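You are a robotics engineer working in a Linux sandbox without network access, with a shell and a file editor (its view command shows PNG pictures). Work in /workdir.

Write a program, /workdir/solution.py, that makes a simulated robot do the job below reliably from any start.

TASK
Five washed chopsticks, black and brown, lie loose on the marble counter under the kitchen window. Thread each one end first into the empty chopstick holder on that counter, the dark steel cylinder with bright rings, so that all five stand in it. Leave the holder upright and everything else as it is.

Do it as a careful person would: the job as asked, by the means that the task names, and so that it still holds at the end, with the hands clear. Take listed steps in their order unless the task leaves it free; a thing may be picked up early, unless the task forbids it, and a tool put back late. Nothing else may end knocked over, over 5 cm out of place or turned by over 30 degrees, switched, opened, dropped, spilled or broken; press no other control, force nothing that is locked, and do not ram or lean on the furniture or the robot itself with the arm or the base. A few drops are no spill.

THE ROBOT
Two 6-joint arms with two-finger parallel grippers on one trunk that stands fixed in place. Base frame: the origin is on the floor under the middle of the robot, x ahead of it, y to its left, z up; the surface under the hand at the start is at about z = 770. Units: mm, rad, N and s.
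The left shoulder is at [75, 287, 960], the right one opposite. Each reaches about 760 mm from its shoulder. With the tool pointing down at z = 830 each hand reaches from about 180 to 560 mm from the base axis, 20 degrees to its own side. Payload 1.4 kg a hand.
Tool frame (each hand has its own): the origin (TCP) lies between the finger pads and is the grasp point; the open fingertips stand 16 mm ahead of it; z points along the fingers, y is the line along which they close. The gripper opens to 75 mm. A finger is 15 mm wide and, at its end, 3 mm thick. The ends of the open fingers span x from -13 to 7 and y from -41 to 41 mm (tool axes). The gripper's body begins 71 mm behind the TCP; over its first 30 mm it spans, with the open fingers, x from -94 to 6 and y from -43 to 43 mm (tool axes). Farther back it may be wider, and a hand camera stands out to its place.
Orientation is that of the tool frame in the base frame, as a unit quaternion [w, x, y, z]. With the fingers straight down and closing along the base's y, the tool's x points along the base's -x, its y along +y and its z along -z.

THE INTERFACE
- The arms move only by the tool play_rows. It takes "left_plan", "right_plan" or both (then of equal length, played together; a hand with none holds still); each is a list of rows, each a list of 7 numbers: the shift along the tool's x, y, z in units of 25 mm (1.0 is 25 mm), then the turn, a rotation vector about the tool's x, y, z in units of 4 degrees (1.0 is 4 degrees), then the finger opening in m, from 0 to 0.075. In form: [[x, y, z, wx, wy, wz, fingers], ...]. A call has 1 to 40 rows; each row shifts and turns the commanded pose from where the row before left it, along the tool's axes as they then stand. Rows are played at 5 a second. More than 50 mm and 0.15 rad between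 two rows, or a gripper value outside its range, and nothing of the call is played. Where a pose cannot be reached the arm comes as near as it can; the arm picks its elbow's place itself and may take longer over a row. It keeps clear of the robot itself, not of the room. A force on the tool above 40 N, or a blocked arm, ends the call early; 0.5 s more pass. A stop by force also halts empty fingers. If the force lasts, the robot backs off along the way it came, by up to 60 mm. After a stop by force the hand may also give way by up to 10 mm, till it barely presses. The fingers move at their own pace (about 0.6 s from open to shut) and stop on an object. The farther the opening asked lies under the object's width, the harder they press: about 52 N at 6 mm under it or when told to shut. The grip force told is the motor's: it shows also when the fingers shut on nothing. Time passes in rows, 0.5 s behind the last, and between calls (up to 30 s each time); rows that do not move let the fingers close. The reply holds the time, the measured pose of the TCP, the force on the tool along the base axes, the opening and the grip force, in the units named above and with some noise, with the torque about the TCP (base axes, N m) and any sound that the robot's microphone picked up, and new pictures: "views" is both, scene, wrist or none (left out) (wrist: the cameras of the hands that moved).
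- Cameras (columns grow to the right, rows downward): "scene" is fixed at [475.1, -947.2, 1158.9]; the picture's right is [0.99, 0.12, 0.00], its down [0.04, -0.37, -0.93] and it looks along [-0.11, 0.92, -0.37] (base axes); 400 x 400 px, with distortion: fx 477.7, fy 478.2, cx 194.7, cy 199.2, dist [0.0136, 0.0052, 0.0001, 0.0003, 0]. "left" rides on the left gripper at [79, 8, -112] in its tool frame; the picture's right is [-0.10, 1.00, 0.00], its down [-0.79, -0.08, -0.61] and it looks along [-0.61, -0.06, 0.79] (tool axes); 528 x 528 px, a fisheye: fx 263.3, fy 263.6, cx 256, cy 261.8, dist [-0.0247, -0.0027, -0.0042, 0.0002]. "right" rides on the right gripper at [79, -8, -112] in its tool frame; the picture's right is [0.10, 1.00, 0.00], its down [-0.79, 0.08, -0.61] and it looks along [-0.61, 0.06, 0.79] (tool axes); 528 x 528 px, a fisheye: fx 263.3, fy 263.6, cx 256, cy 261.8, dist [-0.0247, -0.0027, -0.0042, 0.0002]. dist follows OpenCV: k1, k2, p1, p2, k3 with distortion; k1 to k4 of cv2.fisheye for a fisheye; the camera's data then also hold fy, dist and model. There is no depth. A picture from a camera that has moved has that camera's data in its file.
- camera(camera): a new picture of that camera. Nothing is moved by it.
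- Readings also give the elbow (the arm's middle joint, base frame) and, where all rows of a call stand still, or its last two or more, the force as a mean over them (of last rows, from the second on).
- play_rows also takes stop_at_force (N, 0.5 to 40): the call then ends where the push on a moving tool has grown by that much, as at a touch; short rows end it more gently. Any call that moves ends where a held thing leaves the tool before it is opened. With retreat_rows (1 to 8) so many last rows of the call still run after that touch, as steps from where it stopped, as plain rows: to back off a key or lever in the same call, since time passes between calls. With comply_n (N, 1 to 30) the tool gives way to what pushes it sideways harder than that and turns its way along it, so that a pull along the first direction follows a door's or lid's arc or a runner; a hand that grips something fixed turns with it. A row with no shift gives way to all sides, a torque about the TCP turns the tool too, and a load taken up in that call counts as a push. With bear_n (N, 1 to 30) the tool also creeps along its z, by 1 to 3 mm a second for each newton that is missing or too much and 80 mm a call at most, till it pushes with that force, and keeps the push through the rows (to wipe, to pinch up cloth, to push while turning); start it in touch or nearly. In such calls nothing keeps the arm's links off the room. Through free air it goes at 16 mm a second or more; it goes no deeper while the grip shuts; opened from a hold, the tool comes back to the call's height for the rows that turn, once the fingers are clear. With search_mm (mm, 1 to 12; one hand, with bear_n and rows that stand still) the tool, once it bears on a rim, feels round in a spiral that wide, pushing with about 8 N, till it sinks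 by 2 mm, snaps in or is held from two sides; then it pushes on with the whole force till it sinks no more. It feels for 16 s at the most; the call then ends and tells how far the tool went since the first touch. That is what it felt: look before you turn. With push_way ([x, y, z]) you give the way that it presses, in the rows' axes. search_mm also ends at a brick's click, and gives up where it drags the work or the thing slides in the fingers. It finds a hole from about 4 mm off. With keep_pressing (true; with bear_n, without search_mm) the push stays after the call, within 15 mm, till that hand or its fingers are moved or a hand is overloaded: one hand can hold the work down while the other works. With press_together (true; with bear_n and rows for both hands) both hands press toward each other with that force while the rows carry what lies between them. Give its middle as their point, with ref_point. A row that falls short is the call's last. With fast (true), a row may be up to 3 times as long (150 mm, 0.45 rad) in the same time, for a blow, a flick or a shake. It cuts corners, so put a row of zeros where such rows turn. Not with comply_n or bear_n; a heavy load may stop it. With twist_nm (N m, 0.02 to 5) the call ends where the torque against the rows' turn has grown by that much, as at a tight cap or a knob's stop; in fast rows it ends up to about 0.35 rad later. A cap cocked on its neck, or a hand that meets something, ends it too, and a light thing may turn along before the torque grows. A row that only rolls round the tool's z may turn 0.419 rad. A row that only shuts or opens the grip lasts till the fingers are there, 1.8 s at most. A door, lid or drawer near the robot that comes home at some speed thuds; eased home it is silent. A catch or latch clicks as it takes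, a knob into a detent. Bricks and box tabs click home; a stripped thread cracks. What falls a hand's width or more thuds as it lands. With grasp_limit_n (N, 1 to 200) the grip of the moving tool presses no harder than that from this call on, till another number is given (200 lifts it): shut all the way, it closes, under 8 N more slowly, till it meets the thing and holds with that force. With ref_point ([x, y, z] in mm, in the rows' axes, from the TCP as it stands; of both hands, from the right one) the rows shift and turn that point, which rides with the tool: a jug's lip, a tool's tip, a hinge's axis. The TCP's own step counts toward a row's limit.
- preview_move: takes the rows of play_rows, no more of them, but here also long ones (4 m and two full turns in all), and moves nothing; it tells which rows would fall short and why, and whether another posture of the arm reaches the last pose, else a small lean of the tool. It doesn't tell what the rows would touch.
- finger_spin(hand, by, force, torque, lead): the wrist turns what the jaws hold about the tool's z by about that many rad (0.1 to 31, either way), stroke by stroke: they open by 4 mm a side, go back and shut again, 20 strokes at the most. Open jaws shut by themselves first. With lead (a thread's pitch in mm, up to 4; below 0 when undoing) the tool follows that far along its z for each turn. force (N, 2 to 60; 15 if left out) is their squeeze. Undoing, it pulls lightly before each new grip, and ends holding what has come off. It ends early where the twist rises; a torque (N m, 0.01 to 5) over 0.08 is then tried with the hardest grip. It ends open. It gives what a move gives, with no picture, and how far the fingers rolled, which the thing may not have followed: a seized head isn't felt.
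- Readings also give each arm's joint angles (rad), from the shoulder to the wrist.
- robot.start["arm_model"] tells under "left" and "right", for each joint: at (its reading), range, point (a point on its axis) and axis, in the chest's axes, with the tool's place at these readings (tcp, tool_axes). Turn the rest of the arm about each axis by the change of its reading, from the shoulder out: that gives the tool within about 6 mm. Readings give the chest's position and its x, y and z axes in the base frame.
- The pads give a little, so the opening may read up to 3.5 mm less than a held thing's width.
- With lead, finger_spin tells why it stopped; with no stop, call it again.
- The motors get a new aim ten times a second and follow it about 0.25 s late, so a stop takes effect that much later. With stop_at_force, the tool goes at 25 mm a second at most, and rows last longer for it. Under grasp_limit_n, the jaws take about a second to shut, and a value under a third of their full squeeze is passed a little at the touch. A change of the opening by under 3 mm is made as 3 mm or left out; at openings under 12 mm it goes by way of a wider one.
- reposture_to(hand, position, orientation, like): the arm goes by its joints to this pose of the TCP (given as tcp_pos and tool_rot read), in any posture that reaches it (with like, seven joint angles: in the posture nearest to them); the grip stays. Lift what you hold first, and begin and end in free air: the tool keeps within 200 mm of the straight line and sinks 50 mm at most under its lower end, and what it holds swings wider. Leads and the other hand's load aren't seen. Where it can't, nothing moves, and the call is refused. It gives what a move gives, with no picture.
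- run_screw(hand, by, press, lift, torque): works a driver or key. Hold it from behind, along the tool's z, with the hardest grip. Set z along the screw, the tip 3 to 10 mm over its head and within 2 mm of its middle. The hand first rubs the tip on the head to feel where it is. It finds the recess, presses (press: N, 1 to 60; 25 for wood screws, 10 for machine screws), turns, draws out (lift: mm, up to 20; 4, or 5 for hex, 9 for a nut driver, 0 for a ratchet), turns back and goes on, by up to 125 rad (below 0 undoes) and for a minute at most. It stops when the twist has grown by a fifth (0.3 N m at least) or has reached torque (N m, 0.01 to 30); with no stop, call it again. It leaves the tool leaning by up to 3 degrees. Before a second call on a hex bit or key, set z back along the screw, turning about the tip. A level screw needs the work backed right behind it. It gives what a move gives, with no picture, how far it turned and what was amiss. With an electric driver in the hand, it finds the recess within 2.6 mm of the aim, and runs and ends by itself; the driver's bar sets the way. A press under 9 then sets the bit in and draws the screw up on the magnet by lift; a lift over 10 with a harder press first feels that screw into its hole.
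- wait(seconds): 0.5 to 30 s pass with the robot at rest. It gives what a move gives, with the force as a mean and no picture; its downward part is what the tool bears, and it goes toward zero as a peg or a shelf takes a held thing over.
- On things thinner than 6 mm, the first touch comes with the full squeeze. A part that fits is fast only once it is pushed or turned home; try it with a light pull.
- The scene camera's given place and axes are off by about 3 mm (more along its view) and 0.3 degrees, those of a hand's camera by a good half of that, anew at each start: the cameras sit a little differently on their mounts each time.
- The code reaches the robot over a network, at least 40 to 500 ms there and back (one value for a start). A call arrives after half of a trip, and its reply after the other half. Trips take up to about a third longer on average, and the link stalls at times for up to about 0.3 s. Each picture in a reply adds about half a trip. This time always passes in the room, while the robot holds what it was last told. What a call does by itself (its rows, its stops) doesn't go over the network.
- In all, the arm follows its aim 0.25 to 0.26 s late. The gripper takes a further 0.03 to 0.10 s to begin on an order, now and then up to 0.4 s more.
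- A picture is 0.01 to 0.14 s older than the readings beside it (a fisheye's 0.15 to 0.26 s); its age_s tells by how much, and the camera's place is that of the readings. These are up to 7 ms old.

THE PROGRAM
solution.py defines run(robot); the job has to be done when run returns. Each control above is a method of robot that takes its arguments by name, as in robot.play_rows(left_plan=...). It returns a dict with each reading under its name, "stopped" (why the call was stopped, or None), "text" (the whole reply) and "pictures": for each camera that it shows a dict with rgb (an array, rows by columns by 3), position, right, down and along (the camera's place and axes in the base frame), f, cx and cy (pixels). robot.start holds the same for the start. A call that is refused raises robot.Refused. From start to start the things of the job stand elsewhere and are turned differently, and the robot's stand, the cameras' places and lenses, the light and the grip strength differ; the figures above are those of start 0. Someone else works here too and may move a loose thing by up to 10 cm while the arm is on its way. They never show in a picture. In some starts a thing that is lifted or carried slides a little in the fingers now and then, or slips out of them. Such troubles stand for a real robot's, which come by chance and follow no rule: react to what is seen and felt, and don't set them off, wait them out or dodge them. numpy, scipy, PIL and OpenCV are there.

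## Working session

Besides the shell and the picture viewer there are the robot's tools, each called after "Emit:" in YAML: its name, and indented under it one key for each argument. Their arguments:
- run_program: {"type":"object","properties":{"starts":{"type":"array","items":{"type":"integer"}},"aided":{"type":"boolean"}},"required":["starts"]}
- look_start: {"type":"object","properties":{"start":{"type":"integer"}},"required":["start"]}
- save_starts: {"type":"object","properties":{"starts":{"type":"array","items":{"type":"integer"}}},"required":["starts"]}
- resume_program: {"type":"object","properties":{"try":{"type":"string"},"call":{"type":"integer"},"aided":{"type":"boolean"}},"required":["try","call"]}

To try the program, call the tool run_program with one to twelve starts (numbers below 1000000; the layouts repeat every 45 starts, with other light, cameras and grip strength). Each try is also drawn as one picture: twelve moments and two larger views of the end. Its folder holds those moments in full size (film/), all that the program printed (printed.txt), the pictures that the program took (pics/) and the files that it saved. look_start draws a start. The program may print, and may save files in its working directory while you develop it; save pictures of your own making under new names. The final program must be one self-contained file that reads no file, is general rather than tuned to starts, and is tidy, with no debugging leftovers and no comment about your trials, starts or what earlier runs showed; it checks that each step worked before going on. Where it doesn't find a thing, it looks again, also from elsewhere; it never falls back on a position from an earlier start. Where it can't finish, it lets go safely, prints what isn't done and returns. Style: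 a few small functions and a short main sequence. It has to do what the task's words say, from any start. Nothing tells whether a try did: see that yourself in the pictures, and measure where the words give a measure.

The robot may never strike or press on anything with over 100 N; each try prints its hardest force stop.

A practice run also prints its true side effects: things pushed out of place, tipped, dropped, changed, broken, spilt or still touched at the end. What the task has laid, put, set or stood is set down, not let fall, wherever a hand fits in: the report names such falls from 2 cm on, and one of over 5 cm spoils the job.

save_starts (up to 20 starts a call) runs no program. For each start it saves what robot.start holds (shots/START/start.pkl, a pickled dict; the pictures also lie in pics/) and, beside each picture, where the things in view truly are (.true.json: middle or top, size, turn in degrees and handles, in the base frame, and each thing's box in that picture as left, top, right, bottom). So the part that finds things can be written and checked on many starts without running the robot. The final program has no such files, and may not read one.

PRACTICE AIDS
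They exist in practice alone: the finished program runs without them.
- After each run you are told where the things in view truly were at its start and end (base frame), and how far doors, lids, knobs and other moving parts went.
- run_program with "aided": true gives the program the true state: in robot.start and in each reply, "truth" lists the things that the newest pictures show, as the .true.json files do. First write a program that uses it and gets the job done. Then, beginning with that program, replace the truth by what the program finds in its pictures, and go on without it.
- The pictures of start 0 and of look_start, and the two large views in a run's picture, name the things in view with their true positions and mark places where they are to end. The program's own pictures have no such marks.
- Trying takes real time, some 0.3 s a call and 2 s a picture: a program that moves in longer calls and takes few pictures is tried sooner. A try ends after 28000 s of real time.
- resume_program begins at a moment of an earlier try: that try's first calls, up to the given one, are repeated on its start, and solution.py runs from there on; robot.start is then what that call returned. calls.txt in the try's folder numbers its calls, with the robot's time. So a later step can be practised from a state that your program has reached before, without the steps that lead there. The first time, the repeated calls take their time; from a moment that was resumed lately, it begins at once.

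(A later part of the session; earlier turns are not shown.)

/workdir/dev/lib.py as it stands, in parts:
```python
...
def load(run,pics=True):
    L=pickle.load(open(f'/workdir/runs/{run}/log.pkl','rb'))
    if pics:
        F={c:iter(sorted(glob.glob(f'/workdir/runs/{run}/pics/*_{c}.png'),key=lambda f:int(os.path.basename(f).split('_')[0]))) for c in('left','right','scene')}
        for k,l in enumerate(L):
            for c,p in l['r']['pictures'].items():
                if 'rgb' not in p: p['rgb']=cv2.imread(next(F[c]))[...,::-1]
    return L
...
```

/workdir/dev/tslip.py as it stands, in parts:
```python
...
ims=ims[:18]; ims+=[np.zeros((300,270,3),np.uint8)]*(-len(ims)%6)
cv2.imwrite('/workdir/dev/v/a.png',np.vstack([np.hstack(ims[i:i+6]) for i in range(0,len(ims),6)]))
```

Emit:
run_program:
  starts: [30,31,32,33,34,35,36,37]

```text
start 30: the program ran to its end; ended at 308 s after 161 calls; force stops 0; side effects: none; picture: runs/021_start30/film.png
truly, at the start (base frame, mm): chopstick middle [321.0, 142.0, 773.0], turned -56.0 degrees; chopstick holder top [612.0, 40.0, 773.0], turned 0.0 degrees; chopstick middle [434.0, 187.0, 773.0], turned -101.0 degrees; chopstick middle [510.0, 168.0, 773.0], turned -74.0 degrees; chopstick middle [390.0, -285.0, 773.0], turned -111.0 degrees; chopstick middle [492.0, -196.0, 773.0], turned -103.0 degrees; chopstick holder middle [612.0, 40.0, 845.0], turned 0.0 degrees; cooking oil bottle middle [430.0, 500.0, 920.0], turned -59.0 degrees; rice bowl middle [400.0, 172.0, 544.0], turned 0.0 degrees
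truly, at the end (base frame, mm): chopstick middle [627.0, 13.0, 890.0], turned -4.0 degrees; chopstick holder top [612.0, 40.0, 773.0], turned 0.0 degrees; chopstick middle [641.0, 39.0, 889.0], turned -40.0 degrees; chopstick middle [629.0, 32.0, 883.0], turned 144.0 degrees; chopstick middle [603.0, 58.0, 882.0], turned -84.0 degrees; chopstick middle [611.0, 68.0, 886.0], turned 40.0 degrees; plastic ladle middle [673.0, 437.0, 939.0], turned -1.0 degrees; bottle brush middle [655.0, 471.0, 931.0], turned -1.0 degrees; chopstick holder middle [612.0, 40.0, 845.0], turned 0.0 degrees; cooking oil bottle middle [430.0, 500.0, 920.0], turned -59.0 degrees; dough slab middle [400.0, -530.0, 781.0], turned 0.0 degrees; utensil pot middle [685.0, 470.0, 870.0], turned 0.0 degrees; noodle machine gap dial middle [580.0, -591.0, 875.0], turned to 0.0 degrees (shut 0.0, open 120.0)
truly, parts that move: noodle machine gap dial turns from 0 (shut) to 120 (open) degrees: 0 at the start, 0 to 0 on the way, 0 at the end; first kitchen window slides from 0 (shut) to 535 (open) mm: 0 at the start, 0 to 0 on the way, 0 at the end; pan drawer slides from 0 (shut) to 499 (open) mm: 0 at the start, 0 to 0 on the way, 0 at the end; noodle machine roller turns from 0 (shut) to 360 (open) degrees: 0 at the start, 0 to 0 on the way, 0 at the end; plate cupboard door turns from 0 (shut) to 100 (open) degrees: 0 at the start, 0 to 0 on the way, 0 at the end
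Done: all chopsticks stand in the holder.

start 31: the program ran to its end; ended at 360 s after 181 calls; force stops 0; side effects: none; picture: runs/021_start31/film.png
truly, at the start (base frame, mm): chopstick middle [356.0, 130.0, 773.0], turned -82.0 degrees; chopstick holder top [640.0, -41.0, 773.0], turned 0.0 degrees; chopstick middle [494.0, 254.0, 773.0], turned 99.0 degrees; chopstick middle [629.0, 205.0, 773.0], turned -85.0 degrees; chopstick middle [450.0, -331.0, 773.0], turned -90.0 degrees; chopstick middle [510.0, -301.0, 773.0], turned -90.0 degrees; chopstick holder middle [640.0, -41.0, 845.0], turned 0.0 degrees; cooking oil bottle middle [430.0, 500.0, 920.0], turned -59.0 degrees
truly, at the end (base frame, mm): chopstick middle [636.0, -62.0, 884.0], turned -65.0 degrees; chopstick holder top [640.0, -41.0, 773.0], turned 0.0 degrees; chopstick middle [647.0, -62.0, 885.0], turned 140.0 degrees; chopstick middle [633.0, -54.0, 884.0], turned 74.0 degrees; chopstick middle [660.0, -40.0, 884.0], turned 28.0 degrees; chopstick middle [663.0, -45.0, 884.0], turned 28.0 degrees; plastic ladle middle [673.0, 437.0, 939.0], turned -1.0 degrees; bottle brush middle [655.0, 471.0, 931.0], turned -1.0 degrees; cooking oil bottle middle [430.0, 500.0, 920.0], turned -59.0 degrees; chopstick holder middle [640.0, -41.0, 845.0], turned 0.0 degrees; utensil pot middle [685.0, 470.0, 870.0], turned 0.0 degrees; dough slab middle [400.0, -530.0, 781.0], turned 0.0 degrees; noodle machine gap dial middle [580.0, -591.0, 875.0], turned to 0.0 degrees (shut 0.0, open 120.0)
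truly, parts that move: noodle machine gap dial turns from 0 (shut) to 120 (open) degrees: 0 at the start, 0 to 0 on the way, 0 at the end; pan drawer slides from 0 (shut) to 499 (open) mm: 0 at the start, 0 to 0 on the way, 0 at the end; noodle machine crank turns from 0 (shut) to 360 (open) degrees: 0 at the start, 0 to 0 on the way, 0 at the end; first kitchen window slides from 0 (shut) to 535 (open) mm: 0 at the start, 0 to 0 on the way, 0 at the end; noodle machine roller turns from 0 (shut) to 360 (open) degrees: 0 at the start, 0 to 0 on the way, 0 at the end
Done: all chopsticks stand in the holder.

start 32: the program ran to its end; ended at 347 s after 161 calls; force stops 0; side effects: none; picture: runs/021_start32/film.png
truly, at the start (base frame, mm): chopstick middle [381.0, 259.0, 773.0], turned -96.0 degrees; chopstick holder top [690.0, -25.0, 773.0], turned 0.0 degrees; chopstick middle [454.0, 276.0, 773.0], turned -72.0 degrees; chopstick middle [593.0, 192.0, 773.0], turned -98.0 degrees; chopstick middle [432.0, -255.0, 773.0], turned -58.0 degrees; chopstick middle [554.0, -234.0, 773.0], turned -106.0 degrees; cooking oil bottle middle [480.0, 500.0, 920.0], turned -59.0 degrees; chopstick holder middle [690.0, -25.0, 845.0], turned 0.0 degrees
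truly, at the end (base frame, mm): chopstick middle [705.0, -28.0, 886.0], turned 10.0 degrees; chopstick holder top [690.0, -25.0, 773.0], turned 0.0 degrees; chopstick middle [691.0, -29.0, 892.0], turned -65.0 degrees; chopstick middle [706.0, -37.0, 885.0], turned -172.0 degrees; chopstick middle [710.0, -15.0, 885.0], turned 35.0 degrees; chopstick middle [713.0, -33.0, 885.0], turned 21.0 degrees; cooking oil bottle middle [480.0, 500.0, 920.0], turned -59.0 degrees; bottle brush middle [705.0, 471.0, 931.0], turned -1.0 degrees; plastic ladle middle [723.0, 437.0, 939.0], turned -1.0 degrees; chopstick holder middle [690.0, -25.0, 845.0], turned 0.0 degrees; dough slab middle [450.0, -530.0, 781.0], turned 0.0 degrees; utensil pot middle [735.0, 470.0, 870.0], turned 0.0 degrees
truly, parts that move: noodle machine gap dial turns from 0 (shut) to 120 (open) degrees: 0 at the start, 0 to 0 on the way, 0 at the end; pan drawer slides from 0 (shut) to 499 (open) mm: 0 at the start, 0 to 0 on the way, 0 at the end; noodle machine crank turns from 0 (shut) to 360 (open) degrees: 0 at the start, 0 to 0 on the way, 0 at the end; first kitchen window slides from 0 (shut) to 535 (open) mm: 0 at the start, 0 to 0 on the way, 0 at the end
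Done: all chopsticks stand in the holder.

start 33: the program ran to its end; ended at 349 s after 182 calls; force stops 0; side effects: none; picture: runs/021_start33/film.png
truly, at the start (base frame, mm): chopstick middle [309.0, 239.0, 773.0], turned 101.0 degrees; chopstick holder top [561.0, 90.0, 773.0], turned 0.0 degrees; chopstick middle [376.0, 217.0, 773.0], turned 88.0 degrees; chopstick middle [517.0, 291.0, 773.0], turned 18.0 degrees; chopstick middle [362.0, -267.0, 773.0], turned 89.0 degrees; chopstick middle [448.0, -152.0, 773.0], turned -100.0 degrees; chopstick holder middle [561.0, 90.0, 845.0], turned 0.0 degrees; cooking oil bottle middle [430.0, 550.0, 920.0], turned -59.0 degrees; bottle brush middle [655.0, 521.0, 931.0], turned -1.0 degrees; plastic ladle middle [673.0, 487.0, 939.0], turned -1.0 degrees
truly, at the end (base frame, mm): chopstick middle [580.0, 91.0, 884.0], turned 156.0 degrees; chopstick holder top [561.0, 90.0, 773.0], turned 0.0 degrees; chopstick middle [577.0, 67.0, 891.0], turned 130.0 degrees; chopstick middle [579.0, 76.0, 885.0], turned 137.0 degrees; chopstick middle [562.0, 117.0, 886.0], turned 40.0 degrees; chopstick middle [586.0, 97.0, 885.0], turned 60.0 degrees; chopstick holder middle [561.0, 90.0, 845.0], turned 0.0 degrees; plastic ladle middle [673.0, 487.0, 939.0], turned -1.0 degrees; bottle brush middle [655.0, 521.0, 931.0], turned -1.0 degrees; dough slab middle [400.0, -480.0, 781.0], turned 0.0 degrees; cooking oil bottle middle [430.0, 550.0, 920.0], turned -59.0 degrees; noodle machine gap dial middle [580.0, -541.0, 875.0], turned to 0.0 degrees (shut 0.0, open 120.0); utensil pot middle [685.0, 520.0, 870.0], turned 0.0 degrees
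truly, parts that move: noodle machine gap dial turns from 0 (shut) to 120 (open) degrees: 0 at the start, 0 to 0 on the way, 0 at the end; spring scale pan slides from -1 (shut) to 22 (open) mm: 0 at the start, 0 to 0 on the way, 0 at the end; pan drawer slides from 0 (shut) to 499 (open) mm: 0 at the start, 0 to 0 on the way, 0 at the end; noodle machine roller turns from 0 (shut) to 360 (open) degrees: 0 at the start, 0 to 0 on the way, 0 at the end; first kitchen window slides from 0 (shut) to 535 (open) mm: 0 at the start, 0 to 0 on the way, 0 at the end
Done: all chopsticks stand in the holder.

start 34: the program ran to its end; ended at 369 s after 172 calls; force stops 0; side effects: none; picture: runs/021_start34/film.png
truly, at the start (base frame, mm): chopstick middle [330.0, 174.0, 773.0], turned 123.0 degrees; chopstick holder top [640.0, 14.0, 773.0], turned 0.0 degrees; chopstick middle [453.0, 266.0, 773.0], turned -81.0 degrees; chopstick middle [620.0, 193.0, 773.0], turned -167.0 degrees; chopstick middle [450.0, -276.0, 773.0], turned -90.0 degrees; chopstick middle [510.0, -246.0, 773.0], turned -90.0 degrees; chopstick holder middle [640.0, 14.0, 845.0], turned 0.0 degrees; dough slab middle [400.0, -480.0, 781.0], turned 0.0 degrees; cooking oil bottle middle [430.0, 550.0, 920.0], turned -59.0 degrees
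truly, at the end (base frame, mm): chopstick middle [655.0, -10.0, 887.0], turned 175.0 degrees; chopstick holder top [640.0, 14.0, 773.0], turned 0.0 degrees; chopstick middle [658.0, 10.0, 884.0], turned -23.0 degrees; chopstick middle [638.0, 35.0, 885.0], turned -108.0 degrees; chopstick middle [657.0, 34.0, 889.0], turned -132.0 degrees; chopstick middle [662.0, 25.0, 886.0], turned 51.0 degrees; plastic ladle middle [673.0, 487.0, 939.0], turned -1.0 degrees; bottle brush middle [655.0, 521.0, 931.0], turned -1.0 degrees; chopstick holder middle [640.0, 14.0, 845.0], turned 0.0 degrees; cooking oil bottle middle [430.0, 550.0, 920.0], turned -59.0 degrees; dough slab middle [400.0, -480.0, 781.0], turned 0.0 degrees; noodle machine gap dial middle [580.0, -541.0, 875.0], turned to 0.0 degrees (shut 0.0, open 120.0); utensil pot middle [685.0, 520.0, 870.0], turned 0.0 degrees
truly, parts that move: noodle machine gap dial turns from 0 (shut) to 120 (open) degrees: 0 at the start, 0 to 0 on the way, 0 at the end; pan drawer slides from 0 (shut) to 499 (open) mm: 0 at the start, 0 to 0 on the way, 0 at the end; noodle machine crank turns from 0 (shut) to 360 (open) degrees: 0 at the start, 0 to 0 on the way, 0 at the end; first kitchen window slides from 0 (shut) to 535 (open) mm: 0 at the start, 0 to 0 on the way, 0 at the end; plate cupboard door turns from 0 (shut) to 100 (open) degrees: 0 at the start, 0 to 0 on the way, 0 at the end; spring scale pan slides from -1 (shut) to 22 (open) mm: 0 at the start, 0 to 0 on the way, 0 at the end
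Done: all chopsticks stand in the holder.

start 35: the program ran to its end; ended at 377 s after 184 calls; force stops 0; side effects: none; picture: runs/021_start35/film.png
truly, at the start (base frame, mm): chopstick middle [462.0, 148.0, 773.0], turned 79.0 degrees; chopstick holder top [750.0, 40.0, 773.0], turned 0.0 degrees; chopstick middle [525.0, 264.0, 773.0], turned -96.0 degrees; chopstick middle [611.0, 262.0, 773.0], turned -80.0 degrees; chopstick middle [485.0, -314.0, 773.0], turned 97.0 degrees; chopstick middle [620.0, -220.0, 773.0], turned -90.0 degrees; cooking oil bottle middle [480.0, 500.0, 920.0], turned -59.0 degrees; food cover middle [420.0, 671.0, 1303.0], turned 180.0 degrees; bottle brush middle [705.0, 471.0, 931.0], turned -1.0 degrees
truly, at the end (base frame, mm): chopstick middle [726.0, 43.0, 885.0], turned -148.0 degrees; chopstick holder top [750.0, 40.0, 773.0], turned 0.0 degrees; chopstick middle [740.0, 55.0, 883.0], turned 112.0 degrees; chopstick middle [739.0, 30.0, 885.0], turned 17.0 degrees; chopstick middle [748.0, 73.0, 891.0], turned 152.0 degrees; chopstick middle [736.0, 23.0, 884.0], turned -163.0 degrees; cooking oil bottle middle [480.0, 500.0, 920.0], turned -59.0 degrees; bottle brush middle [705.0, 471.0, 931.0], turned -1.0 degrees; plastic ladle middle [723.0, 437.0, 939.0], turned -1.0 degrees; dough slab middle [450.0, -530.0, 781.0], turned 0.0 degrees; chopstick holder middle [750.0, 40.0, 845.0], turned 0.0 degrees; utensil pot middle [735.0, 470.0, 870.0], turned 0.0 degrees
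truly, parts that move: noodle machine gap dial turns from 0 (shut) to 120 (open) degrees: 0 at the start, 0 to 0 on the way, 0 at the end; first kitchen window slides from 0 (shut) to 535 (open) mm: 0 at the start, 0 to 0 on the way, 0 at the end; noodle machine roller turns from 0 (shut) to 360 (open) degrees: 0 at the start, 0 to 0 on the way, 0 at the end; pan drawer slides from 0 (shut) to 499 (open) mm: 0 at the start, 0 to 0 on the way, 0 at the end; noodle machine crank turns from 0 (shut) to 360 (open) degrees: 0 at the start, 0 to 0 on the way, 0 at the end
Done: all chopsticks stand in the holder.

start 36: the program ran to its end; ended at 391 s after 202 calls; force stops 0; side effects: none; picture: runs/021_start36/film.png
truly, at the start (base frame, mm): chopstick middle [346.0, 209.0, 773.0], turned 89.0 degrees; chopstick holder top [567.0, 90.0, 773.0], turned 0.0 degrees; chopstick middle [411.0, 268.0, 773.0], turned 91.0 degrees; chopstick middle [532.0, 374.0, 773.0], turned -136.0 degrees; chopstick middle [362.0, -237.0, 773.0], turned -84.0 degrees; chopstick middle [512.0, -193.0, 773.0], turned -26.0 degrees; chopstick holder middle [567.0, 90.0, 845.0], turned 0.0 degrees; cooking oil bottle middle [480.0, 550.0, 920.0], turned -59.0 degrees; bottle brush middle [705.0, 521.0, 931.0], turned -1.0 degrees
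truly, at the end (base frame, mm): chopstick middle [597.0, 93.0, 890.0], turned -21.0 degrees; chopstick holder top [567.0, 90.0, 773.0], turned 0.0 degrees; chopstick middle [596.0, 81.0, 891.0], turned 165.0 degrees; chopstick middle [583.0, 80.0, 883.0], turned -40.0 degrees; chopstick middle [589.0, 100.0, 886.0], turned -133.0 degrees; chopstick middle [569.0, 111.0, 884.0], turned -122.0 degrees; chopstick holder middle [567.0, 90.0, 845.0], turned 0.0 degrees; dough slab middle [450.0, -480.0, 781.0], turned 0.0 degrees; cooking oil bottle middle [480.0, 550.0, 920.0], turned -59.0 degrees; plastic ladle middle [723.0, 487.0, 939.0], turned -1.0 degrees; bottle brush middle [705.0, 521.0, 931.0], turned -1.0 degrees; noodle machine gap dial middle [630.0, -541.0, 875.0], turned to 0.0 degrees (shut 0.0, open 120.0)
truly, parts that move: spring scale pan slides from -1 (shut) to 22 (open) mm: 0 at the start, 0 to 0 on the way, 0 at the end; noodle machine gap dial turns from 0 (shut) to 120 (open) degrees: 0 at the start, 0 to 0 on the way, 0 at the end; oil cupboard door turns from 0 (shut) to 100 (open) degrees: 0 at the start, 0 to 0 on the way, 0 at the end; first kitchen window slides from 0 (shut) to 535 (open) mm: 0 at the start, 0 to 0 on the way, 0 at the end; plate cupboard door turns from 0 (shut) to 100 (open) degrees: 0 at the start, 0 to 0 on the way, 0 at the end; pan drawer slides from 0 (shut) to 499 (open) mm: 0 at the start, 0 to 0 on the way, 0 at the end
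Done: all chopsticks stand in the holder.

start 37: the program ran to its end; ended at 401 s after 197 calls; force stops 0; side effects: none; picture: runs/021_start37/film.png
truly, at the start (base frame, mm): chopstick middle [323.0, 149.0, 773.0], turned 111.0 degrees; chopstick holder top [561.0, -10.0, 773.0], turned 0.0 degrees; chopstick middle [400.0, 103.0, 773.0], turned 90.0 degrees; chopstick middle [570.0, 188.0, 773.0], turned -111.0 degrees; chopstick middle [390.0, -368.0, 773.0], turned -93.0 degrees; chopstick middle [508.0, -204.0, 773.0], turned -177.0 degrees; chopstick holder middle [561.0, -10.0, 845.0], turned 0.0 degrees; cooking oil bottle middle [430.0, 450.0, 920.0], turned -59.0 degrees; bottle brush middle [655.0, 421.0, 931.0], turned -1.0 degrees; plastic ladle middle [673.0, 387.0, 939.0], turned -1.0 degrees
truly, at the end (base frame, mm): chopstick middle [577.0, -20.0, 884.0], turned 126.0 degrees; chopstick holder top [561.0, -10.0, 773.0], turned 0.0 degrees; chopstick middle [590.0, -17.0, 887.0], turned -69.0 degrees; chopstick middle [562.0, -37.0, 886.0], turned -37.0 degrees; chopstick middle [584.0, 2.0, 887.0], turned -125.0 degrees; chopstick middle [567.0, 8.0, 882.0], turned 60.0 degrees; bottle brush middle [655.0, 421.0, 931.0], turned -1.0 degrees; cooking oil bottle middle [430.0, 450.0, 920.0], turned -59.0 degrees; plastic ladle middle [673.0, 387.0, 939.0], turned -1.0 degrees; chopstick holder middle [561.0, -10.0, 845.0], turned 0.0 degrees; utensil pot middle [685.0, 420.0, 870.0], turned 0.0 degrees
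truly, parts that move: oil cupboard door turns from 0 (shut) to 100 (open) degrees: 0 at the start, 0 to 0 on the way, 0 at the end; first kitchen window slides from 0 (shut) to 535 (open) mm: 0 at the start, 0 to 0 on the way, 0 at the end; pan drawer slides from 0 (shut) to 499 (open) mm: 0 at the start, 0 to 0 on the way, 0 at the end; noodle machine gap dial turns from 0 (shut) to 120 (open) degrees: 0 at the start, 0 to 0 on the way, 0 at the end
Done: all chopsticks stand in the holder.
```

Emit:
run_program:
  starts: [38,39,40,41,42,43,44]

```text
start 38: the program ran to its end; ended at 360 s after 160 calls; force stops 0; side effects: none; picture: runs/022_start38/film.png
truly, at the start (base frame, mm): chopstick middle [344.0, 216.0, 773.0], turned 93.0 degrees; chopstick holder top [606.0, -10.0, 773.0], turned 0.0 degrees; chopstick middle [387.0, 159.0, 773.0], turned -85.0 degrees; chopstick middle [476.0, 111.0, 773.0], turned -106.0 degrees; chopstick middle [428.0, -317.0, 773.0], turned -96.0 degrees; chopstick middle [495.0, -257.0, 773.0], turned 95.0 degrees; chopstick holder middle [606.0, -10.0, 845.0], turned 0.0 degrees; cooking oil bottle middle [480.0, 450.0, 920.0], turned -59.0 degrees
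truly, at the end (base frame, mm): chopstick middle [621.0, -10.0, 885.0], turned 151.0 degrees; chopstick holder top [606.0, -10.0, 773.0], turned 0.0 degrees; chopstick middle [622.0, -19.0, 888.0], turned -40.0 degrees; chopstick middle [632.0, -21.0, 887.0], turned 106.0 degrees; chopstick middle [609.0, 0.0, 892.0], turned -133.0 degrees; chopstick middle [628.0, -2.0, 885.0], turned -127.0 degrees; cooking oil bottle middle [480.0, 450.0, 920.0], turned -59.0 degrees; bottle brush middle [705.0, 421.0, 931.0], turned -1.0 degrees; plastic ladle middle [723.0, 387.0, 939.0], turned -1.0 degrees; chopstick holder middle [606.0, -10.0, 845.0], turned 0.0 degrees; utensil pot middle [735.0, 420.0, 870.0], turned 0.0 degrees
truly, parts that move: first kitchen window slides from 0 (shut) to 535 (open) mm: 0 at the start, 0 to 0 on the way, 0 at the end; noodle machine gap dial turns from 0 (shut) to 120 (open) degrees: 0 at the start, 0 to 0 on the way, 0 at the end; noodle machine roller turns from 0 (shut) to 360 (open) degrees: 0 at the start, 0 to 0 on the way, 0 at the end; pan drawer slides from 0 (shut) to 499 (open) mm: 0 at the start, 0 to 0 on the way, 0 at the end
Done: all chopsticks stand in the holder.

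start 39: the program ran to its end; ended at 365 s after 179 calls; force stops 0; side effects: none; picture: runs/022_start39/film.png
truly, at the start (base frame, mm): chopstick middle [358.0, 267.0, 773.0], turned 104.0 degrees; chopstick holder top [740.0, 40.0, 773.0], turned 0.0 degrees; chopstick middle [539.0, 259.0, 773.0], turned -99.0 degrees; chopstick middle [689.0, 234.0, 773.0], turned -158.0 degrees; chopstick middle [550.0, -250.0, 773.0], turned -90.0 degrees; chopstick middle [610.0, -220.0, 773.0], turned -90.0 degrees; cooking oil bottle middle [430.0, 500.0, 920.0], turned -59.0 degrees; bottle brush middle [655.0, 471.0, 931.0], turned -1.0 degrees; plastic ladle middle [673.0, 437.0, 939.0], turned -1.0 degrees
truly, at the end (base frame, mm): chopstick middle [726.0, 22.0, 884.0], turned 88.0 degrees; chopstick holder top [740.0, 40.0, 773.0], turned 0.0 degrees; chopstick middle [762.0, 32.0, 885.0], turned -61.0 degrees; chopstick middle [753.0, 20.0, 885.0], turned -88.0 degrees; chopstick middle [730.0, 55.0, 883.0], turned 110.0 degrees; chopstick middle [731.0, 45.0, 886.0], turned 141.0 degrees; plastic ladle middle [673.0, 437.0, 939.0], turned -1.0 degrees; bottle brush middle [655.0, 471.0, 931.0], turned -1.0 degrees; cooking oil bottle middle [430.0, 500.0, 920.0], turned -59.0 degrees; dough slab middle [400.0, -530.0, 781.0], turned 0.0 degrees; utensil pot middle [685.0, 470.0, 870.0], turned 0.0 degrees; chopstick holder middle [740.0, 40.0, 845.0], turned 0.0 degrees; noodle machine gap dial middle [580.0, -591.0, 875.0], turned to 0.0 degrees (shut 0.0, open 120.0)
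truly, parts that move: noodle machine gap dial turns from 0 (shut) to 120 (open) degrees: 0 at the start, 0 to 0 on the way, 0 at the end; first kitchen window slides from 0 (shut) to 535 (open) mm: 0 at the start, 0 to 0 on the way, 0 at the end; pan drawer slides from 0 (shut) to 499 (open) mm: 0 at the start, 0 to 0 on the way, 0 at the end; noodle machine crank turns from 0 (shut) to 360 (open) degrees: 0 at the start, 0 to 0 on the way, 0 at the end
Done: all chopsticks stand in the holder.

start 40: the program ran to its end; ended at 380 s after 166 calls; force stops 0; side effects: none; picture: runs/022_start40/film.png
truly, at the start (base frame, mm): chopstick middle [418.0, 283.0, 773.0], turned -128.0 degrees; chopstick holder top [673.0, 40.0, 773.0], turned 0.0 degrees; chopstick middle [518.0, 225.0, 773.0], turned 91.0 degrees; chopstick middle [598.0, 202.0, 773.0], turned 120.0 degrees; chopstick middle [437.0, -320.0, 773.0], turned -102.0 degrees; chopstick middle [543.0, -220.0, 773.0], turned -90.0 degrees; cooking oil bottle middle [430.0, 500.0, 920.0], turned -59.0 degrees; chopstick holder middle [673.0, 40.0, 845.0], turned 0.0 degrees; rice bowl middle [400.0, 172.0, 544.0], turned 0.0 degrees
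truly, at the end (base frame, mm): chopstick middle [674.0, 19.0, 883.0], turned -61.0 degrees; chopstick holder top [673.0, 40.0, 773.0], turned 0.0 degrees; chopstick middle [701.0, 33.0, 890.0], turned 164.0 degrees; chopstick middle [680.0, 24.0, 884.0], turned -62.0 degrees; chopstick middle [698.0, 61.0, 892.0], turned -158.0 degrees; chopstick middle [693.0, 44.0, 884.0], turned 38.0 degrees; plastic ladle middle [673.0, 437.0, 939.0], turned -1.0 degrees; bottle brush middle [655.0, 471.0, 931.0], turned -1.0 degrees; cooking oil bottle middle [430.0, 500.0, 920.0], turned -59.0 degrees; chopstick holder middle [673.0, 40.0, 845.0], turned 0.0 degrees; dough slab middle [400.0, -530.0, 781.0], turned 0.0 degrees; utensil pot middle [685.0, 470.0, 870.0], turned 0.0 degrees; noodle machine gap dial middle [580.0, -591.0, 875.0], turned to 0.0 degrees (shut 0.0, open 120.0)
truly, parts that move: noodle machine gap dial turns from 0 (shut) to 120 (open) degrees: 0 at the start, 0 to 0 on the way, 0 at the end; first kitchen window slides from 0 (shut) to 535 (open) mm: 0 at the start, 0 to 0 on the way, 0 at the end; pan drawer slides from 0 (shut) to 499 (open) mm: 0 at the start, 0 to 0 on the way, 0 at the end; noodle machine crank turns from 0 (shut) to 360 (open) degrees: 0 at the start, 0 to 0 on the way, 0 at the end; oil cupboard door turns from 0 (shut) to 100 (open) degrees: 0 at the start, 0 to 0 on the way, 0 at the end; plate cupboard door turns from 0 (shut) to 100 (open) degrees: 0 at the start, 0 to 0 on the way, 0 at the end
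Setback: the chopstick has turned in the fingers
Done: all chopsticks stand in the holder.

start 41: the program ran to its end; ended at 359 s after 181 calls; force stops 0; side effects: none; picture: runs/022_start41/film.png
truly, at the start (base frame, mm): chopstick middle [320.0, 240.0, 773.0], turned 70.0 degrees; chopstick holder top [598.0, 40.0, 773.0], turned 0.0 degrees; chopstick middle [408.0, 240.0, 773.0], turned 90.0 degrees; chopstick middle [555.0, 205.0, 773.0], turned -180.0 degrees; chopstick middle [379.0, -372.0, 773.0], turned -59.0 degrees; chopstick middle [444.0, -207.0, 773.0], turned 166.0 degrees; cooking oil bottle middle [430.0, 500.0, 920.0], turned -59.0 degrees; chopstick holder middle [598.0, 40.0, 845.0], turned 0.0 degrees; bottle brush middle [655.0, 471.0, 931.0], turned -1.0 degrees; plastic ladle middle [673.0, 437.0, 939.0], turned -1.0 degrees; utensil pot middle [685.0, 470.0, 870.0], turned 0.0 degrees
truly, at the end (base frame, mm): chopstick middle [616.0, 32.0, 883.0], turned 136.0 degrees; chopstick holder top [598.0, 40.0, 773.0], turned 0.0 degrees; chopstick middle [629.0, 39.0, 891.0], turned 137.0 degrees; chopstick middle [608.0, 31.0, 889.0], turned -7.0 degrees; chopstick middle [621.0, 57.0, 889.0], turned -135.0 degrees; chopstick middle [596.0, 69.0, 890.0], turned -121.0 degrees; plastic ladle middle [673.0, 437.0, 939.0], turned -1.0 degrees; bottle brush middle [655.0, 471.0, 931.0], turned -1.0 degrees; chopstick holder middle [598.0, 40.0, 845.0], turned 0.0 degrees; cooking oil bottle middle [430.0, 500.0, 920.0], turned -59.0 degrees; utensil pot middle [685.0, 470.0, 870.0], turned 0.0 degrees; dough slab middle [400.0, -530.0, 781.0], turned 0.0 degrees; noodle machine gap dial middle [580.0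, -591.0, 875.0], turned to 0.0 degrees (shut 0.0, open 120.0)
truly, parts that move: noodle machine gap dial turns from 0 (shut) to 120 (open) degrees: 0 at the start, 0 to 0 on the way, 0 at the end; first kitchen window slides from 0 (shut) to 535 (open) mm: 0 at the start, 0 to 0 on the way, 0 at the end; pan drawer slides from 0 (shut) to 499 (open) mm: 0 at the start, 0 to 0 on the way, 0 at the end; plate cupboard door turns from 0 (shut) to 100 (open) degrees: 0 at the start, 0 to 0 on the way, 0 at the end
Done: all chopsticks stand in the holder.

start 42: the program ran to its end; ended at 324 s after 159 calls; force stops 0; side effects: none; picture: runs/022_start42/film.png
truly, at the start (base frame, mm): chopstick middle [449.0, 273.0, 773.0], turned 82.0 degrees; chopstick holder top [690.0, 2.0, 773.0], turned 0.0 degrees; chopstick middle [498.0, 223.0, 773.0], turned 96.0 degrees; chopstick middle [638.0, 173.0, 773.0], turned -140.0 degrees; chopstick middle [464.0, -325.0, 773.0], turned 114.0 degrees; chopstick middle [560.0, -258.0, 773.0], turned -90.0 degrees; cooking oil bottle middle [480.0, 500.0, 920.0], turned -59.0 degrees; bottle brush middle [705.0, 471.0, 931.0], turned -1.0 degrees
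truly, at the end (base frame, mm): chopstick middle [676.0, -20.0, 885.0], turned 104.0 degrees; chopstick holder top [690.0, 2.0, 773.0], turned 0.0 degrees; chopstick middle [711.0, 26.0, 889.0], turned 170.0 degrees; chopstick middle [674.0, -6.0, 882.0], turned -150.0 degrees; chopstick middle [713.0, -3.0, 884.0], turned -154.0 degrees; chopstick middle [711.0, 3.0, 884.0], turned 26.0 degrees; cooking oil bottle middle [480.0, 500.0, 920.0], turned -59.0 degrees; bottle brush middle [705.0, 471.0, 931.0], turned -1.0 degrees; plastic ladle middle [723.0, 437.0, 939.0], turned -1.0 degrees; chopstick holder middle [690.0, 2.0, 845.0], turned 0.0 degrees; dough slab middle [450.0, -530.0, 781.0], turned 0.0 degrees; utensil pot middle [735.0, 470.0, 870.0], turned 0.0 degrees
truly, parts that move: noodle machine gap dial turns from 0 (shut) to 120 (open) degrees: 0 at the start, 0 to 0 on the way, 0 at the end; pan drawer slides from 0 (shut) to 499 (open) mm: 0 at the start, 0 to 0 on the way, 0 at the end; noodle machine crank turns from 0 (shut) to 360 (open) degrees: 0 at the start, 0 to 0 on the way, 0 at the end; first kitchen window slides from 0 (shut) to 535 (open) mm: 0 at the start, 0 to 0 on the way, 0 at the end
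Done: all chopsticks stand in the holder.

start 43: the program ran to its end; ended at 400 s after 176 calls; force stops 0; side effects: none; picture: runs/022_start43/film.png
truly, at the start (base frame, mm): chopstick middle [297.0, 105.0, 773.0], turned 75.0 degrees; chopstick holder top [607.0, -10.0, 773.0], turned 0.0 degrees; chopstick middle [369.0, 173.0, 773.0], turned 88.0 degrees; chopstick middle [611.0, 176.0, 773.0], turned -34.0 degrees; chopstick middle [336.0, -288.0, 773.0], turned -101.0 degrees; chopstick middle [479.0, -229.0, 773.0], turned 99.0 degrees; cooking oil bottle middle [430.0, 450.0, 920.0], turned -59.0 degrees; chopstick holder middle [607.0, -10.0, 845.0], turned 0.0 degrees; bottle brush middle [655.0, 421.0, 931.0], turned -1.0 degrees; plastic ladle middle [673.0, 387.0, 939.0], turned -1.0 degrees; rice bowl middle [400.0, 122.0, 544.0], turned 0.0 degrees
truly, at the end (base frame, mm): chopstick middle [625.0, -16.0, 884.0], turned -39.0 degrees; chopstick holder top [607.0, -10.0, 773.0], turned 0.0 degrees; chopstick middle [625.0, -35.0, 891.0], turned 109.0 degrees; chopstick middle [615.0, -9.0, 892.0], turned 47.0 degrees; chopstick middle [635.0, -10.0, 889.0], turned -172.0 degrees; chopstick middle [635.0, 2.0, 888.0], turned -101.0 degrees; cooking oil bottle middle [430.0, 450.0, 920.0], turned -59.0 degrees; bottle brush middle [655.0, 421.0, 931.0], turned -1.0 degrees; plastic ladle middle [673.0, 387.0, 939.0], turned -1.0 degrees; chopstick holder middle [607.0, -10.0, 845.0], turned 0.0 degrees; utensil pot middle [685.0, 420.0, 870.0], turned 0.0 degrees
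truly, parts that move: noodle machine gap dial turns from 0 (shut) to 120 (open) degrees: 0 at the start, 0 to 0 on the way, 0 at the end; pan drawer slides from 0 (shut) to 499 (open) mm: 0 at the start, 0 to 0 on the way, 0 at the end; first kitchen window slides from 0 (shut) to 535 (open) mm: 0 at the start, 0 to 0 on the way, 0 at the end; plate cupboard door turns from 0 (shut) to 100 (open) degrees: 0 at the start, 0 to 0 on the way, 0 at the end
Done: all chopsticks stand in the holder.

start 44: the program ran to its end; ended at 379 s after 185 calls; force stops 0; side effects: none; picture: runs/022_start44/film.png
truly, at the start (base frame, mm): chopstick middle [352.0, 325.0, 773.0], turned 9.0 degrees; chopstick holder top [672.0, 40.0, 773.0], turned 0.0 degrees; chopstick middle [493.0, 255.0, 773.0], turned 89.0 degrees; chopstick middle [575.0, 166.0, 773.0], turned 97.0 degrees; chopstick middle [462.0, -323.0, 773.0], turned 70.0 degrees; chopstick middle [542.0, -220.0, 773.0], turned -90.0 degrees; cooking oil bottle middle [430.0, 500.0, 920.0], turned -59.0 degrees; chopstick holder middle [672.0, 40.0, 845.0], turned 0.0 degrees; rice bowl middle [400.0, 172.0, 544.0], turned 0.0 degrees
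truly, at the end (base frame, mm): chopstick middle [687.0, 33.0, 886.0], turned 16.0 degrees; chopstick holder top [672.0, 40.0, 773.0], turned 0.0 degrees; chopstick middle [660.0, 19.0, 886.0], turned 81.0 degrees; chopstick middle [697.0, 46.0, 885.0], turned -30.0 degrees; chopstick middle [689.0, 41.0, 887.0], turned 17.0 degrees; chopstick middle [690.0, 61.0, 886.0], turned -1.0 degrees; plastic ladle middle [673.0, 437.0, 939.0], turned -1.0 degrees; bottle brush middle [655.0, 471.0, 931.0], turned -1.0 degrees; cooking oil bottle middle [430.0, 500.0, 920.0], turned -59.0 degrees; chopstick holder middle [672.0, 40.0, 845.0], turned 0.0 degrees; dough slab middle [400.0, -530.0, 781.0], turned 0.0 degrees; utensil pot middle [685.0, 470.0, 870.0], turned 0.0 degrees; noodle machine gap dial middle [580.0, -591.0, 875.0], turned to 0.0 degrees (shut 0.0, open 120.0)
truly, parts that move: noodle machine gap dial turns from 0 (shut) to 120 (open) degrees: 0 at the start, 0 to 0 on the way, 0 at the end; first kitchen window slides from 0 (shut) to 535 (open) mm: 0 at the start, 0 to 0 on the way, 0 at the end; noodle machine crank turns from 0 (shut) to 360 (open) degrees: 0 at the start, 0 to 0 on the way, 0 at the end; pan drawer slides from 0 (shut) to 499 (open) mm: 0 at the start, 0 to 0 on the way, 0 at the end; oil cupboard door turns from 0 (shut) to 100 (open) degrees: 0 at the start, 0 to 0 on the way, 0 at the end; plate cupboard door turns from 0 (shut) to 100 (open) degrees: 0 at the start, 0 to 0 on the way, 0 at the end
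Setback: the chopstick did not reach the holder's floor
Setback: the chopstick did not reach the holder's floor
Done: all chopsticks stand in the holder.
```

```bash
cd /workdir; ls runs/021_start30/film | head -20
```

```text
00_0s.png
01_18s.png
02_58s.png
03_77s.png
04_96s.png
05_118s.png
06_132s.png
07_160s.png
08_190s.png
09_225s.png
10_270s.png
11_308s.png
```

```bash
cd /workdir; python - <<'E'
import cv2,glob,numpy as np
ims=[]
for r in sorted(glob.glob('runs/021_*')+glob.glob('runs/022_*'),key=lambda r:int(r.split('start')[1])):
    f=sorted(glob.glob(r+'/film/*.png'))[-1]; im=cv2.imread(f)
    im=cv2.resize(im[20:300,100:380] if im.shape[0]==400 else im,(330,330),interpolation=cv2.INTER_CUBIC)
    cv2.putText(im,r.split('start')[1],(5,25),0,0.8,(0,255,255),2); ims.append(im)
cv2.imwrite('dev/v/a.png',np.vstack([np.hstack(ims[i:i+5]) for i in (0,5,10)]))
E
cat runs/022_start44/calls.txt | sed -n '1,400p' | awk '{printf "%s:%s:%s ",$1,$2,substr($4,1,3)}' | cut -c1-2600; echo; ls runs/022_start44/pics | tr '\n' ' '; ls runs/022_start44/film
```

```text
1:2.1:pla 2:2.2:cam 3:4.7:pla 4:4.8:cam 5:8.4:pla 6:8.5:cam 7:13.6:pla 8:13.8:cam 9:17.5:pla 10:17.6:cam 11:19.6:pla 12:19.9:cam 13:23.4:pla 14:23.5:cam 15:28.6:pla 16:28.8:cam 17:32.5:pla 18:32.6:cam 19:34.5:pla 20:34.7:cam 21:60.5:pla 22:60.6:cam 23:62.1:pla 24:63.9:pla 25:65.8:pla 26:67.0:pla 27:68.3:pla 28:70.1:pla 29:73.2:pla 30:73.3:cam 31:79.2:pla 32:79.3:cam 33:82.8:pla 34:82.9:cam 35:86.9:pla 36:88.1:pla 37:89.4:pla 38:90.6:pla 39:91.9:pla 40:93.1:pla 41:94.3:pla 42:95.6:pla 43:97.5:pla 44:100.3:pla 45:103.8:pla 46:108.9:pla 47:109.0:cam 48:110.6:pla 49:112.5:pla 50:114.3:pla 51:115.5:pla 52:116.8:pla 53:118.7:pla 54:121.7:pla 55:121.8:cam 56:128.6:pla 57:128.8:cam 58:132.2:pla 59:132.4:cam 60:136.4:pla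 61:137.6:pla 62:138.9:pla 63:140.1:pla 64:141.5:pla 65:142.7:pla 66:143.9:pla 67:145.2:pla 68:147.0:pla 69:149.9:pla 70:154.1:pla 71:158.6:pla 72:158.7:cam 73:160.7:pla 74:162.5:pla 75:164.4:pla 76:165.6:pla 77:166.8:pla 78:168.7:pla 79:171.7:pla 80:171.8:cam 81:178.4:pla 82:178.6:cam 83:181.9:pla 84:182.0:cam 85:186.0:pla 86:187.3:pla 87:188.5:pla 88:189.8:pla 89:191.0:pla 90:198.2:pla 91:199.5:pla 92:199.6:cam 93:202.6:pla 94:202.7:cam 95:206.1:pla 96:206.3:cam 97:210.3:pla 98:211.5:pla 99:212.8:pla 100:214.0:pla 101:215.2:pla 102:222.4:pla 103:223.7:pla 104:223.8:cam 105:225.3:pla 106:225.4:cam 107:228.8:pla 108:228.9:cam 109:232.9:pla 110:234.2:pla 111:235.4:pla 112:236.6:pla 113:237.9:pla 114:239.1:pla 115:240.9:pla 116:243.8:pla 117:247.3:pla 118:250.4:pla 119:250.6:cam 120:252.0:pla 121:253.8:pla 122:255.6:pla 123:256.9:pla 124:258.1:pla 125:259.9:pla 126:263.0:pla 127:263.1:cam 128:268.8:pla 129:269.0:cam 130:272.4:pla 131:272.5:cam 132:276.4:pla 133:277.7:pla 134:278.9:pla 135:280.1:pla 136:281.4:pla 137:282.6:pla 138:283.9:pla 139:286.1:pla 140:289.0:pla 141:292.9:pla 142:297.5:pla 143:297.6:cam 144:299.1:pla 145:300.9:pla 146:302.8:pla 147:304.0:pla 148:305.3:pla 149:307.5:pla 150:310.6:pla 151:310.7:cam 152:319.1:pla 153:319.2:cam 154:322.6:pla 155:322.7:cam 156:326.7:pla 157:327.9:pla 158:329.2:pla 159:330.4:pla 160:331.7:pla 161:332.9:pla 162:334.1:pla 163:336.0:pla 164:338.8:pla 165:343.6:pla 166:346.2:pla 167:346.4:cam 168:349.9:pla 169:350.0:cam 170:355.1:pla 171:355.3:cam 172:359.0:pla 173:359.1:cam 174:361.1:pla 175:361.2:cam 176:363.9:pla 177:364.1:cam 178:367.6:pla 179:367.8:cam 180:372.9:pla 181:373.0:cam 182:376.7:pla 183:376.9:cam 184:378.8:pla 185:378.9:cam 

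000_left.json 000_left.png 000_right.json 000_right.png 000_scene.json 000_scene.png 002_left.json 002_left.png 004_right.json 004_right.png 007_left.json 007_left.png 010_left.json 010_left.png 012_left.json 012_left.png 015_left.json 015_left.png 017_right.json 017_right.png 020_right.json 020_right.png 022_right.json 022_right.png 025_right.json 025_right.png 028_left.json 028_left.png 038_right.json 038_right.png 041_right.json 041_right.png 043_right.json 043_right.png 060_right.json 060_right.png 070_left.json 070_left.png 073_left.json 073_left.png 075_left.json 075_left.png 091_left.json 091_left.png 101_right.json 101_right.png 103_right.json 103_right.png 106_right.json 106_right.png 115_right.json 115_right.png 117_right.json 117_right.png 119_right.json 119_right.png 129_right.json 129_right.png 131_right.json 131_right.png 133_right.json 133_right.png 146_right.json 146_right.png 155_left.json 155_left.png 157_left.json 157_left.png 159_left.json 159_left.png 173_left.json 173_left.png 182_right.json 182_right.png 184_right.json 184_right.png 186_right.json 186_right.png 200_left.json 200_left.png 202_left.json 202_left.png 204_left.json 204_left.png 206_left.json 206_left.png 208_left.json 208_left.png 210_right.json 210_right.png 213_right.json 213_right.png 215_right.json 215_right.png 217_right.json 217_right.png 219_right.json 219_right.png 00_0s.png
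01_20s.png
02_61s.png
03_87s.png
04_109s.png
05_129s.png
06_154s.png
07_182s.png
08_222s.png
09_278s.png
10_328s.png
11_379s.png
```

View /workdir/dev/v/a.png

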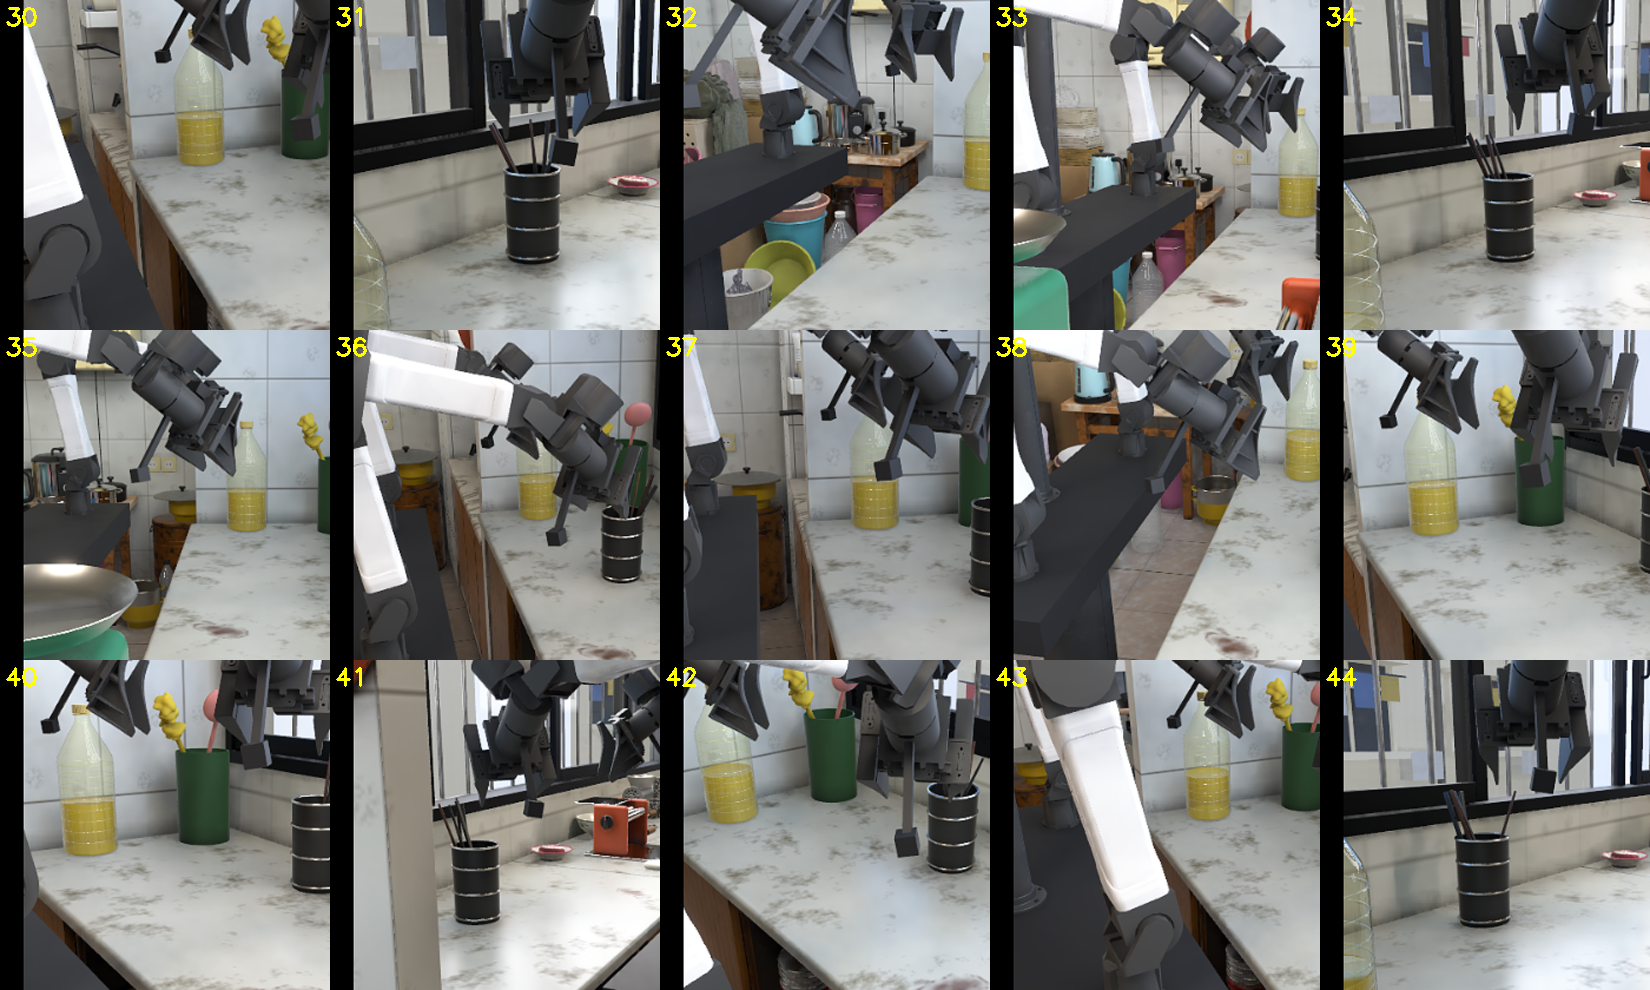

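```bash
cd /workdir; cat runs/022_start44/pics/219_right.json | cut -c1-600; cat > dev/endm.py <<'E'
import cv2,glob,json,sys,numpy as np
def crop(png,P,h=70,size=320):
    j=json.load(open(png[:-3]+'json')); im=cv2.imread(png)
    d=np.array(P)-j['position']; c=np.array([d@j['right'],d@j['down'],d@j['along']]); r=np.hypot(*c[:2]); a=np.arctan2(r,c[2])
    u,v=j['f']*a*c[:2]/r+[j['cx'],j['cy']]
    return cv2.resize(cv2.getRectSubPix(im,(2*h,2*h),(float(u),float(v))),(size,size),interpolation=cv2.INTER_CUBIC)[::-1,::-1].copy()
if __name__=='__main__':
    H={30:(612,40),31:(640,-41),32:(690,-25),33:(561,90),34:(640,14),35:(750,40),36:(567,90),37:(561,-10),38:(606,-10),39:(740,40),40:(673,40),41:(598,40),42:(690,2),43:(607,-10),44:(672,40)}
    ims=[]
    for s,h in H.items():
        r=glob.glob('runs/02[12]_start%d'%s)[0]; im=crop(sorted(glob.glob(r+'/pics/*_right.png'))[-1],[*h,915],95)
        cv2.putText(im,str(s),(5,25),0,0.8,(0,255,255),2); ims.append(im)
    cv2.imwrite('dev/v/a.png',np.vstack([np.hstack(ims[i:i+5]) for i in (0,5,10)]))
E
python dev/endm.py; python - <<'E'
import sys; sys.path.insert(0,'dev')
from endm import *
ims=[crop('runs/022_start44/pics/%03d_right.png'%i,[672,40,1020],130,400) for i in (103,106,117,119,131,133)]
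fs=[cv2.resize(cv2.imread('runs/022_start44/film/'+f),(400,400)) for f in('07_182s.png','08_222s.png')]
cv2.imwrite('dev/v/b.png',np.vstack([np.hstack(ims[:4]),np.hstack(ims[4:]+fs)]))
E
```

```text
{"position": [326.2, -310.7, 1039.8], "right": [-0.7102, 0.6991, -0.0825], "down": [-0.0757, 0.0407, 0.9963], "along": [0.6999, 0.7139, 0.024], "f": 263.3, "cx": 256.0, "cy": 261.8, "fy": 263.6, "dist": [-0.0247, -0.0027, -0.0042, 0.0002], "model": "fisheye", "age_s": 0.179}
```

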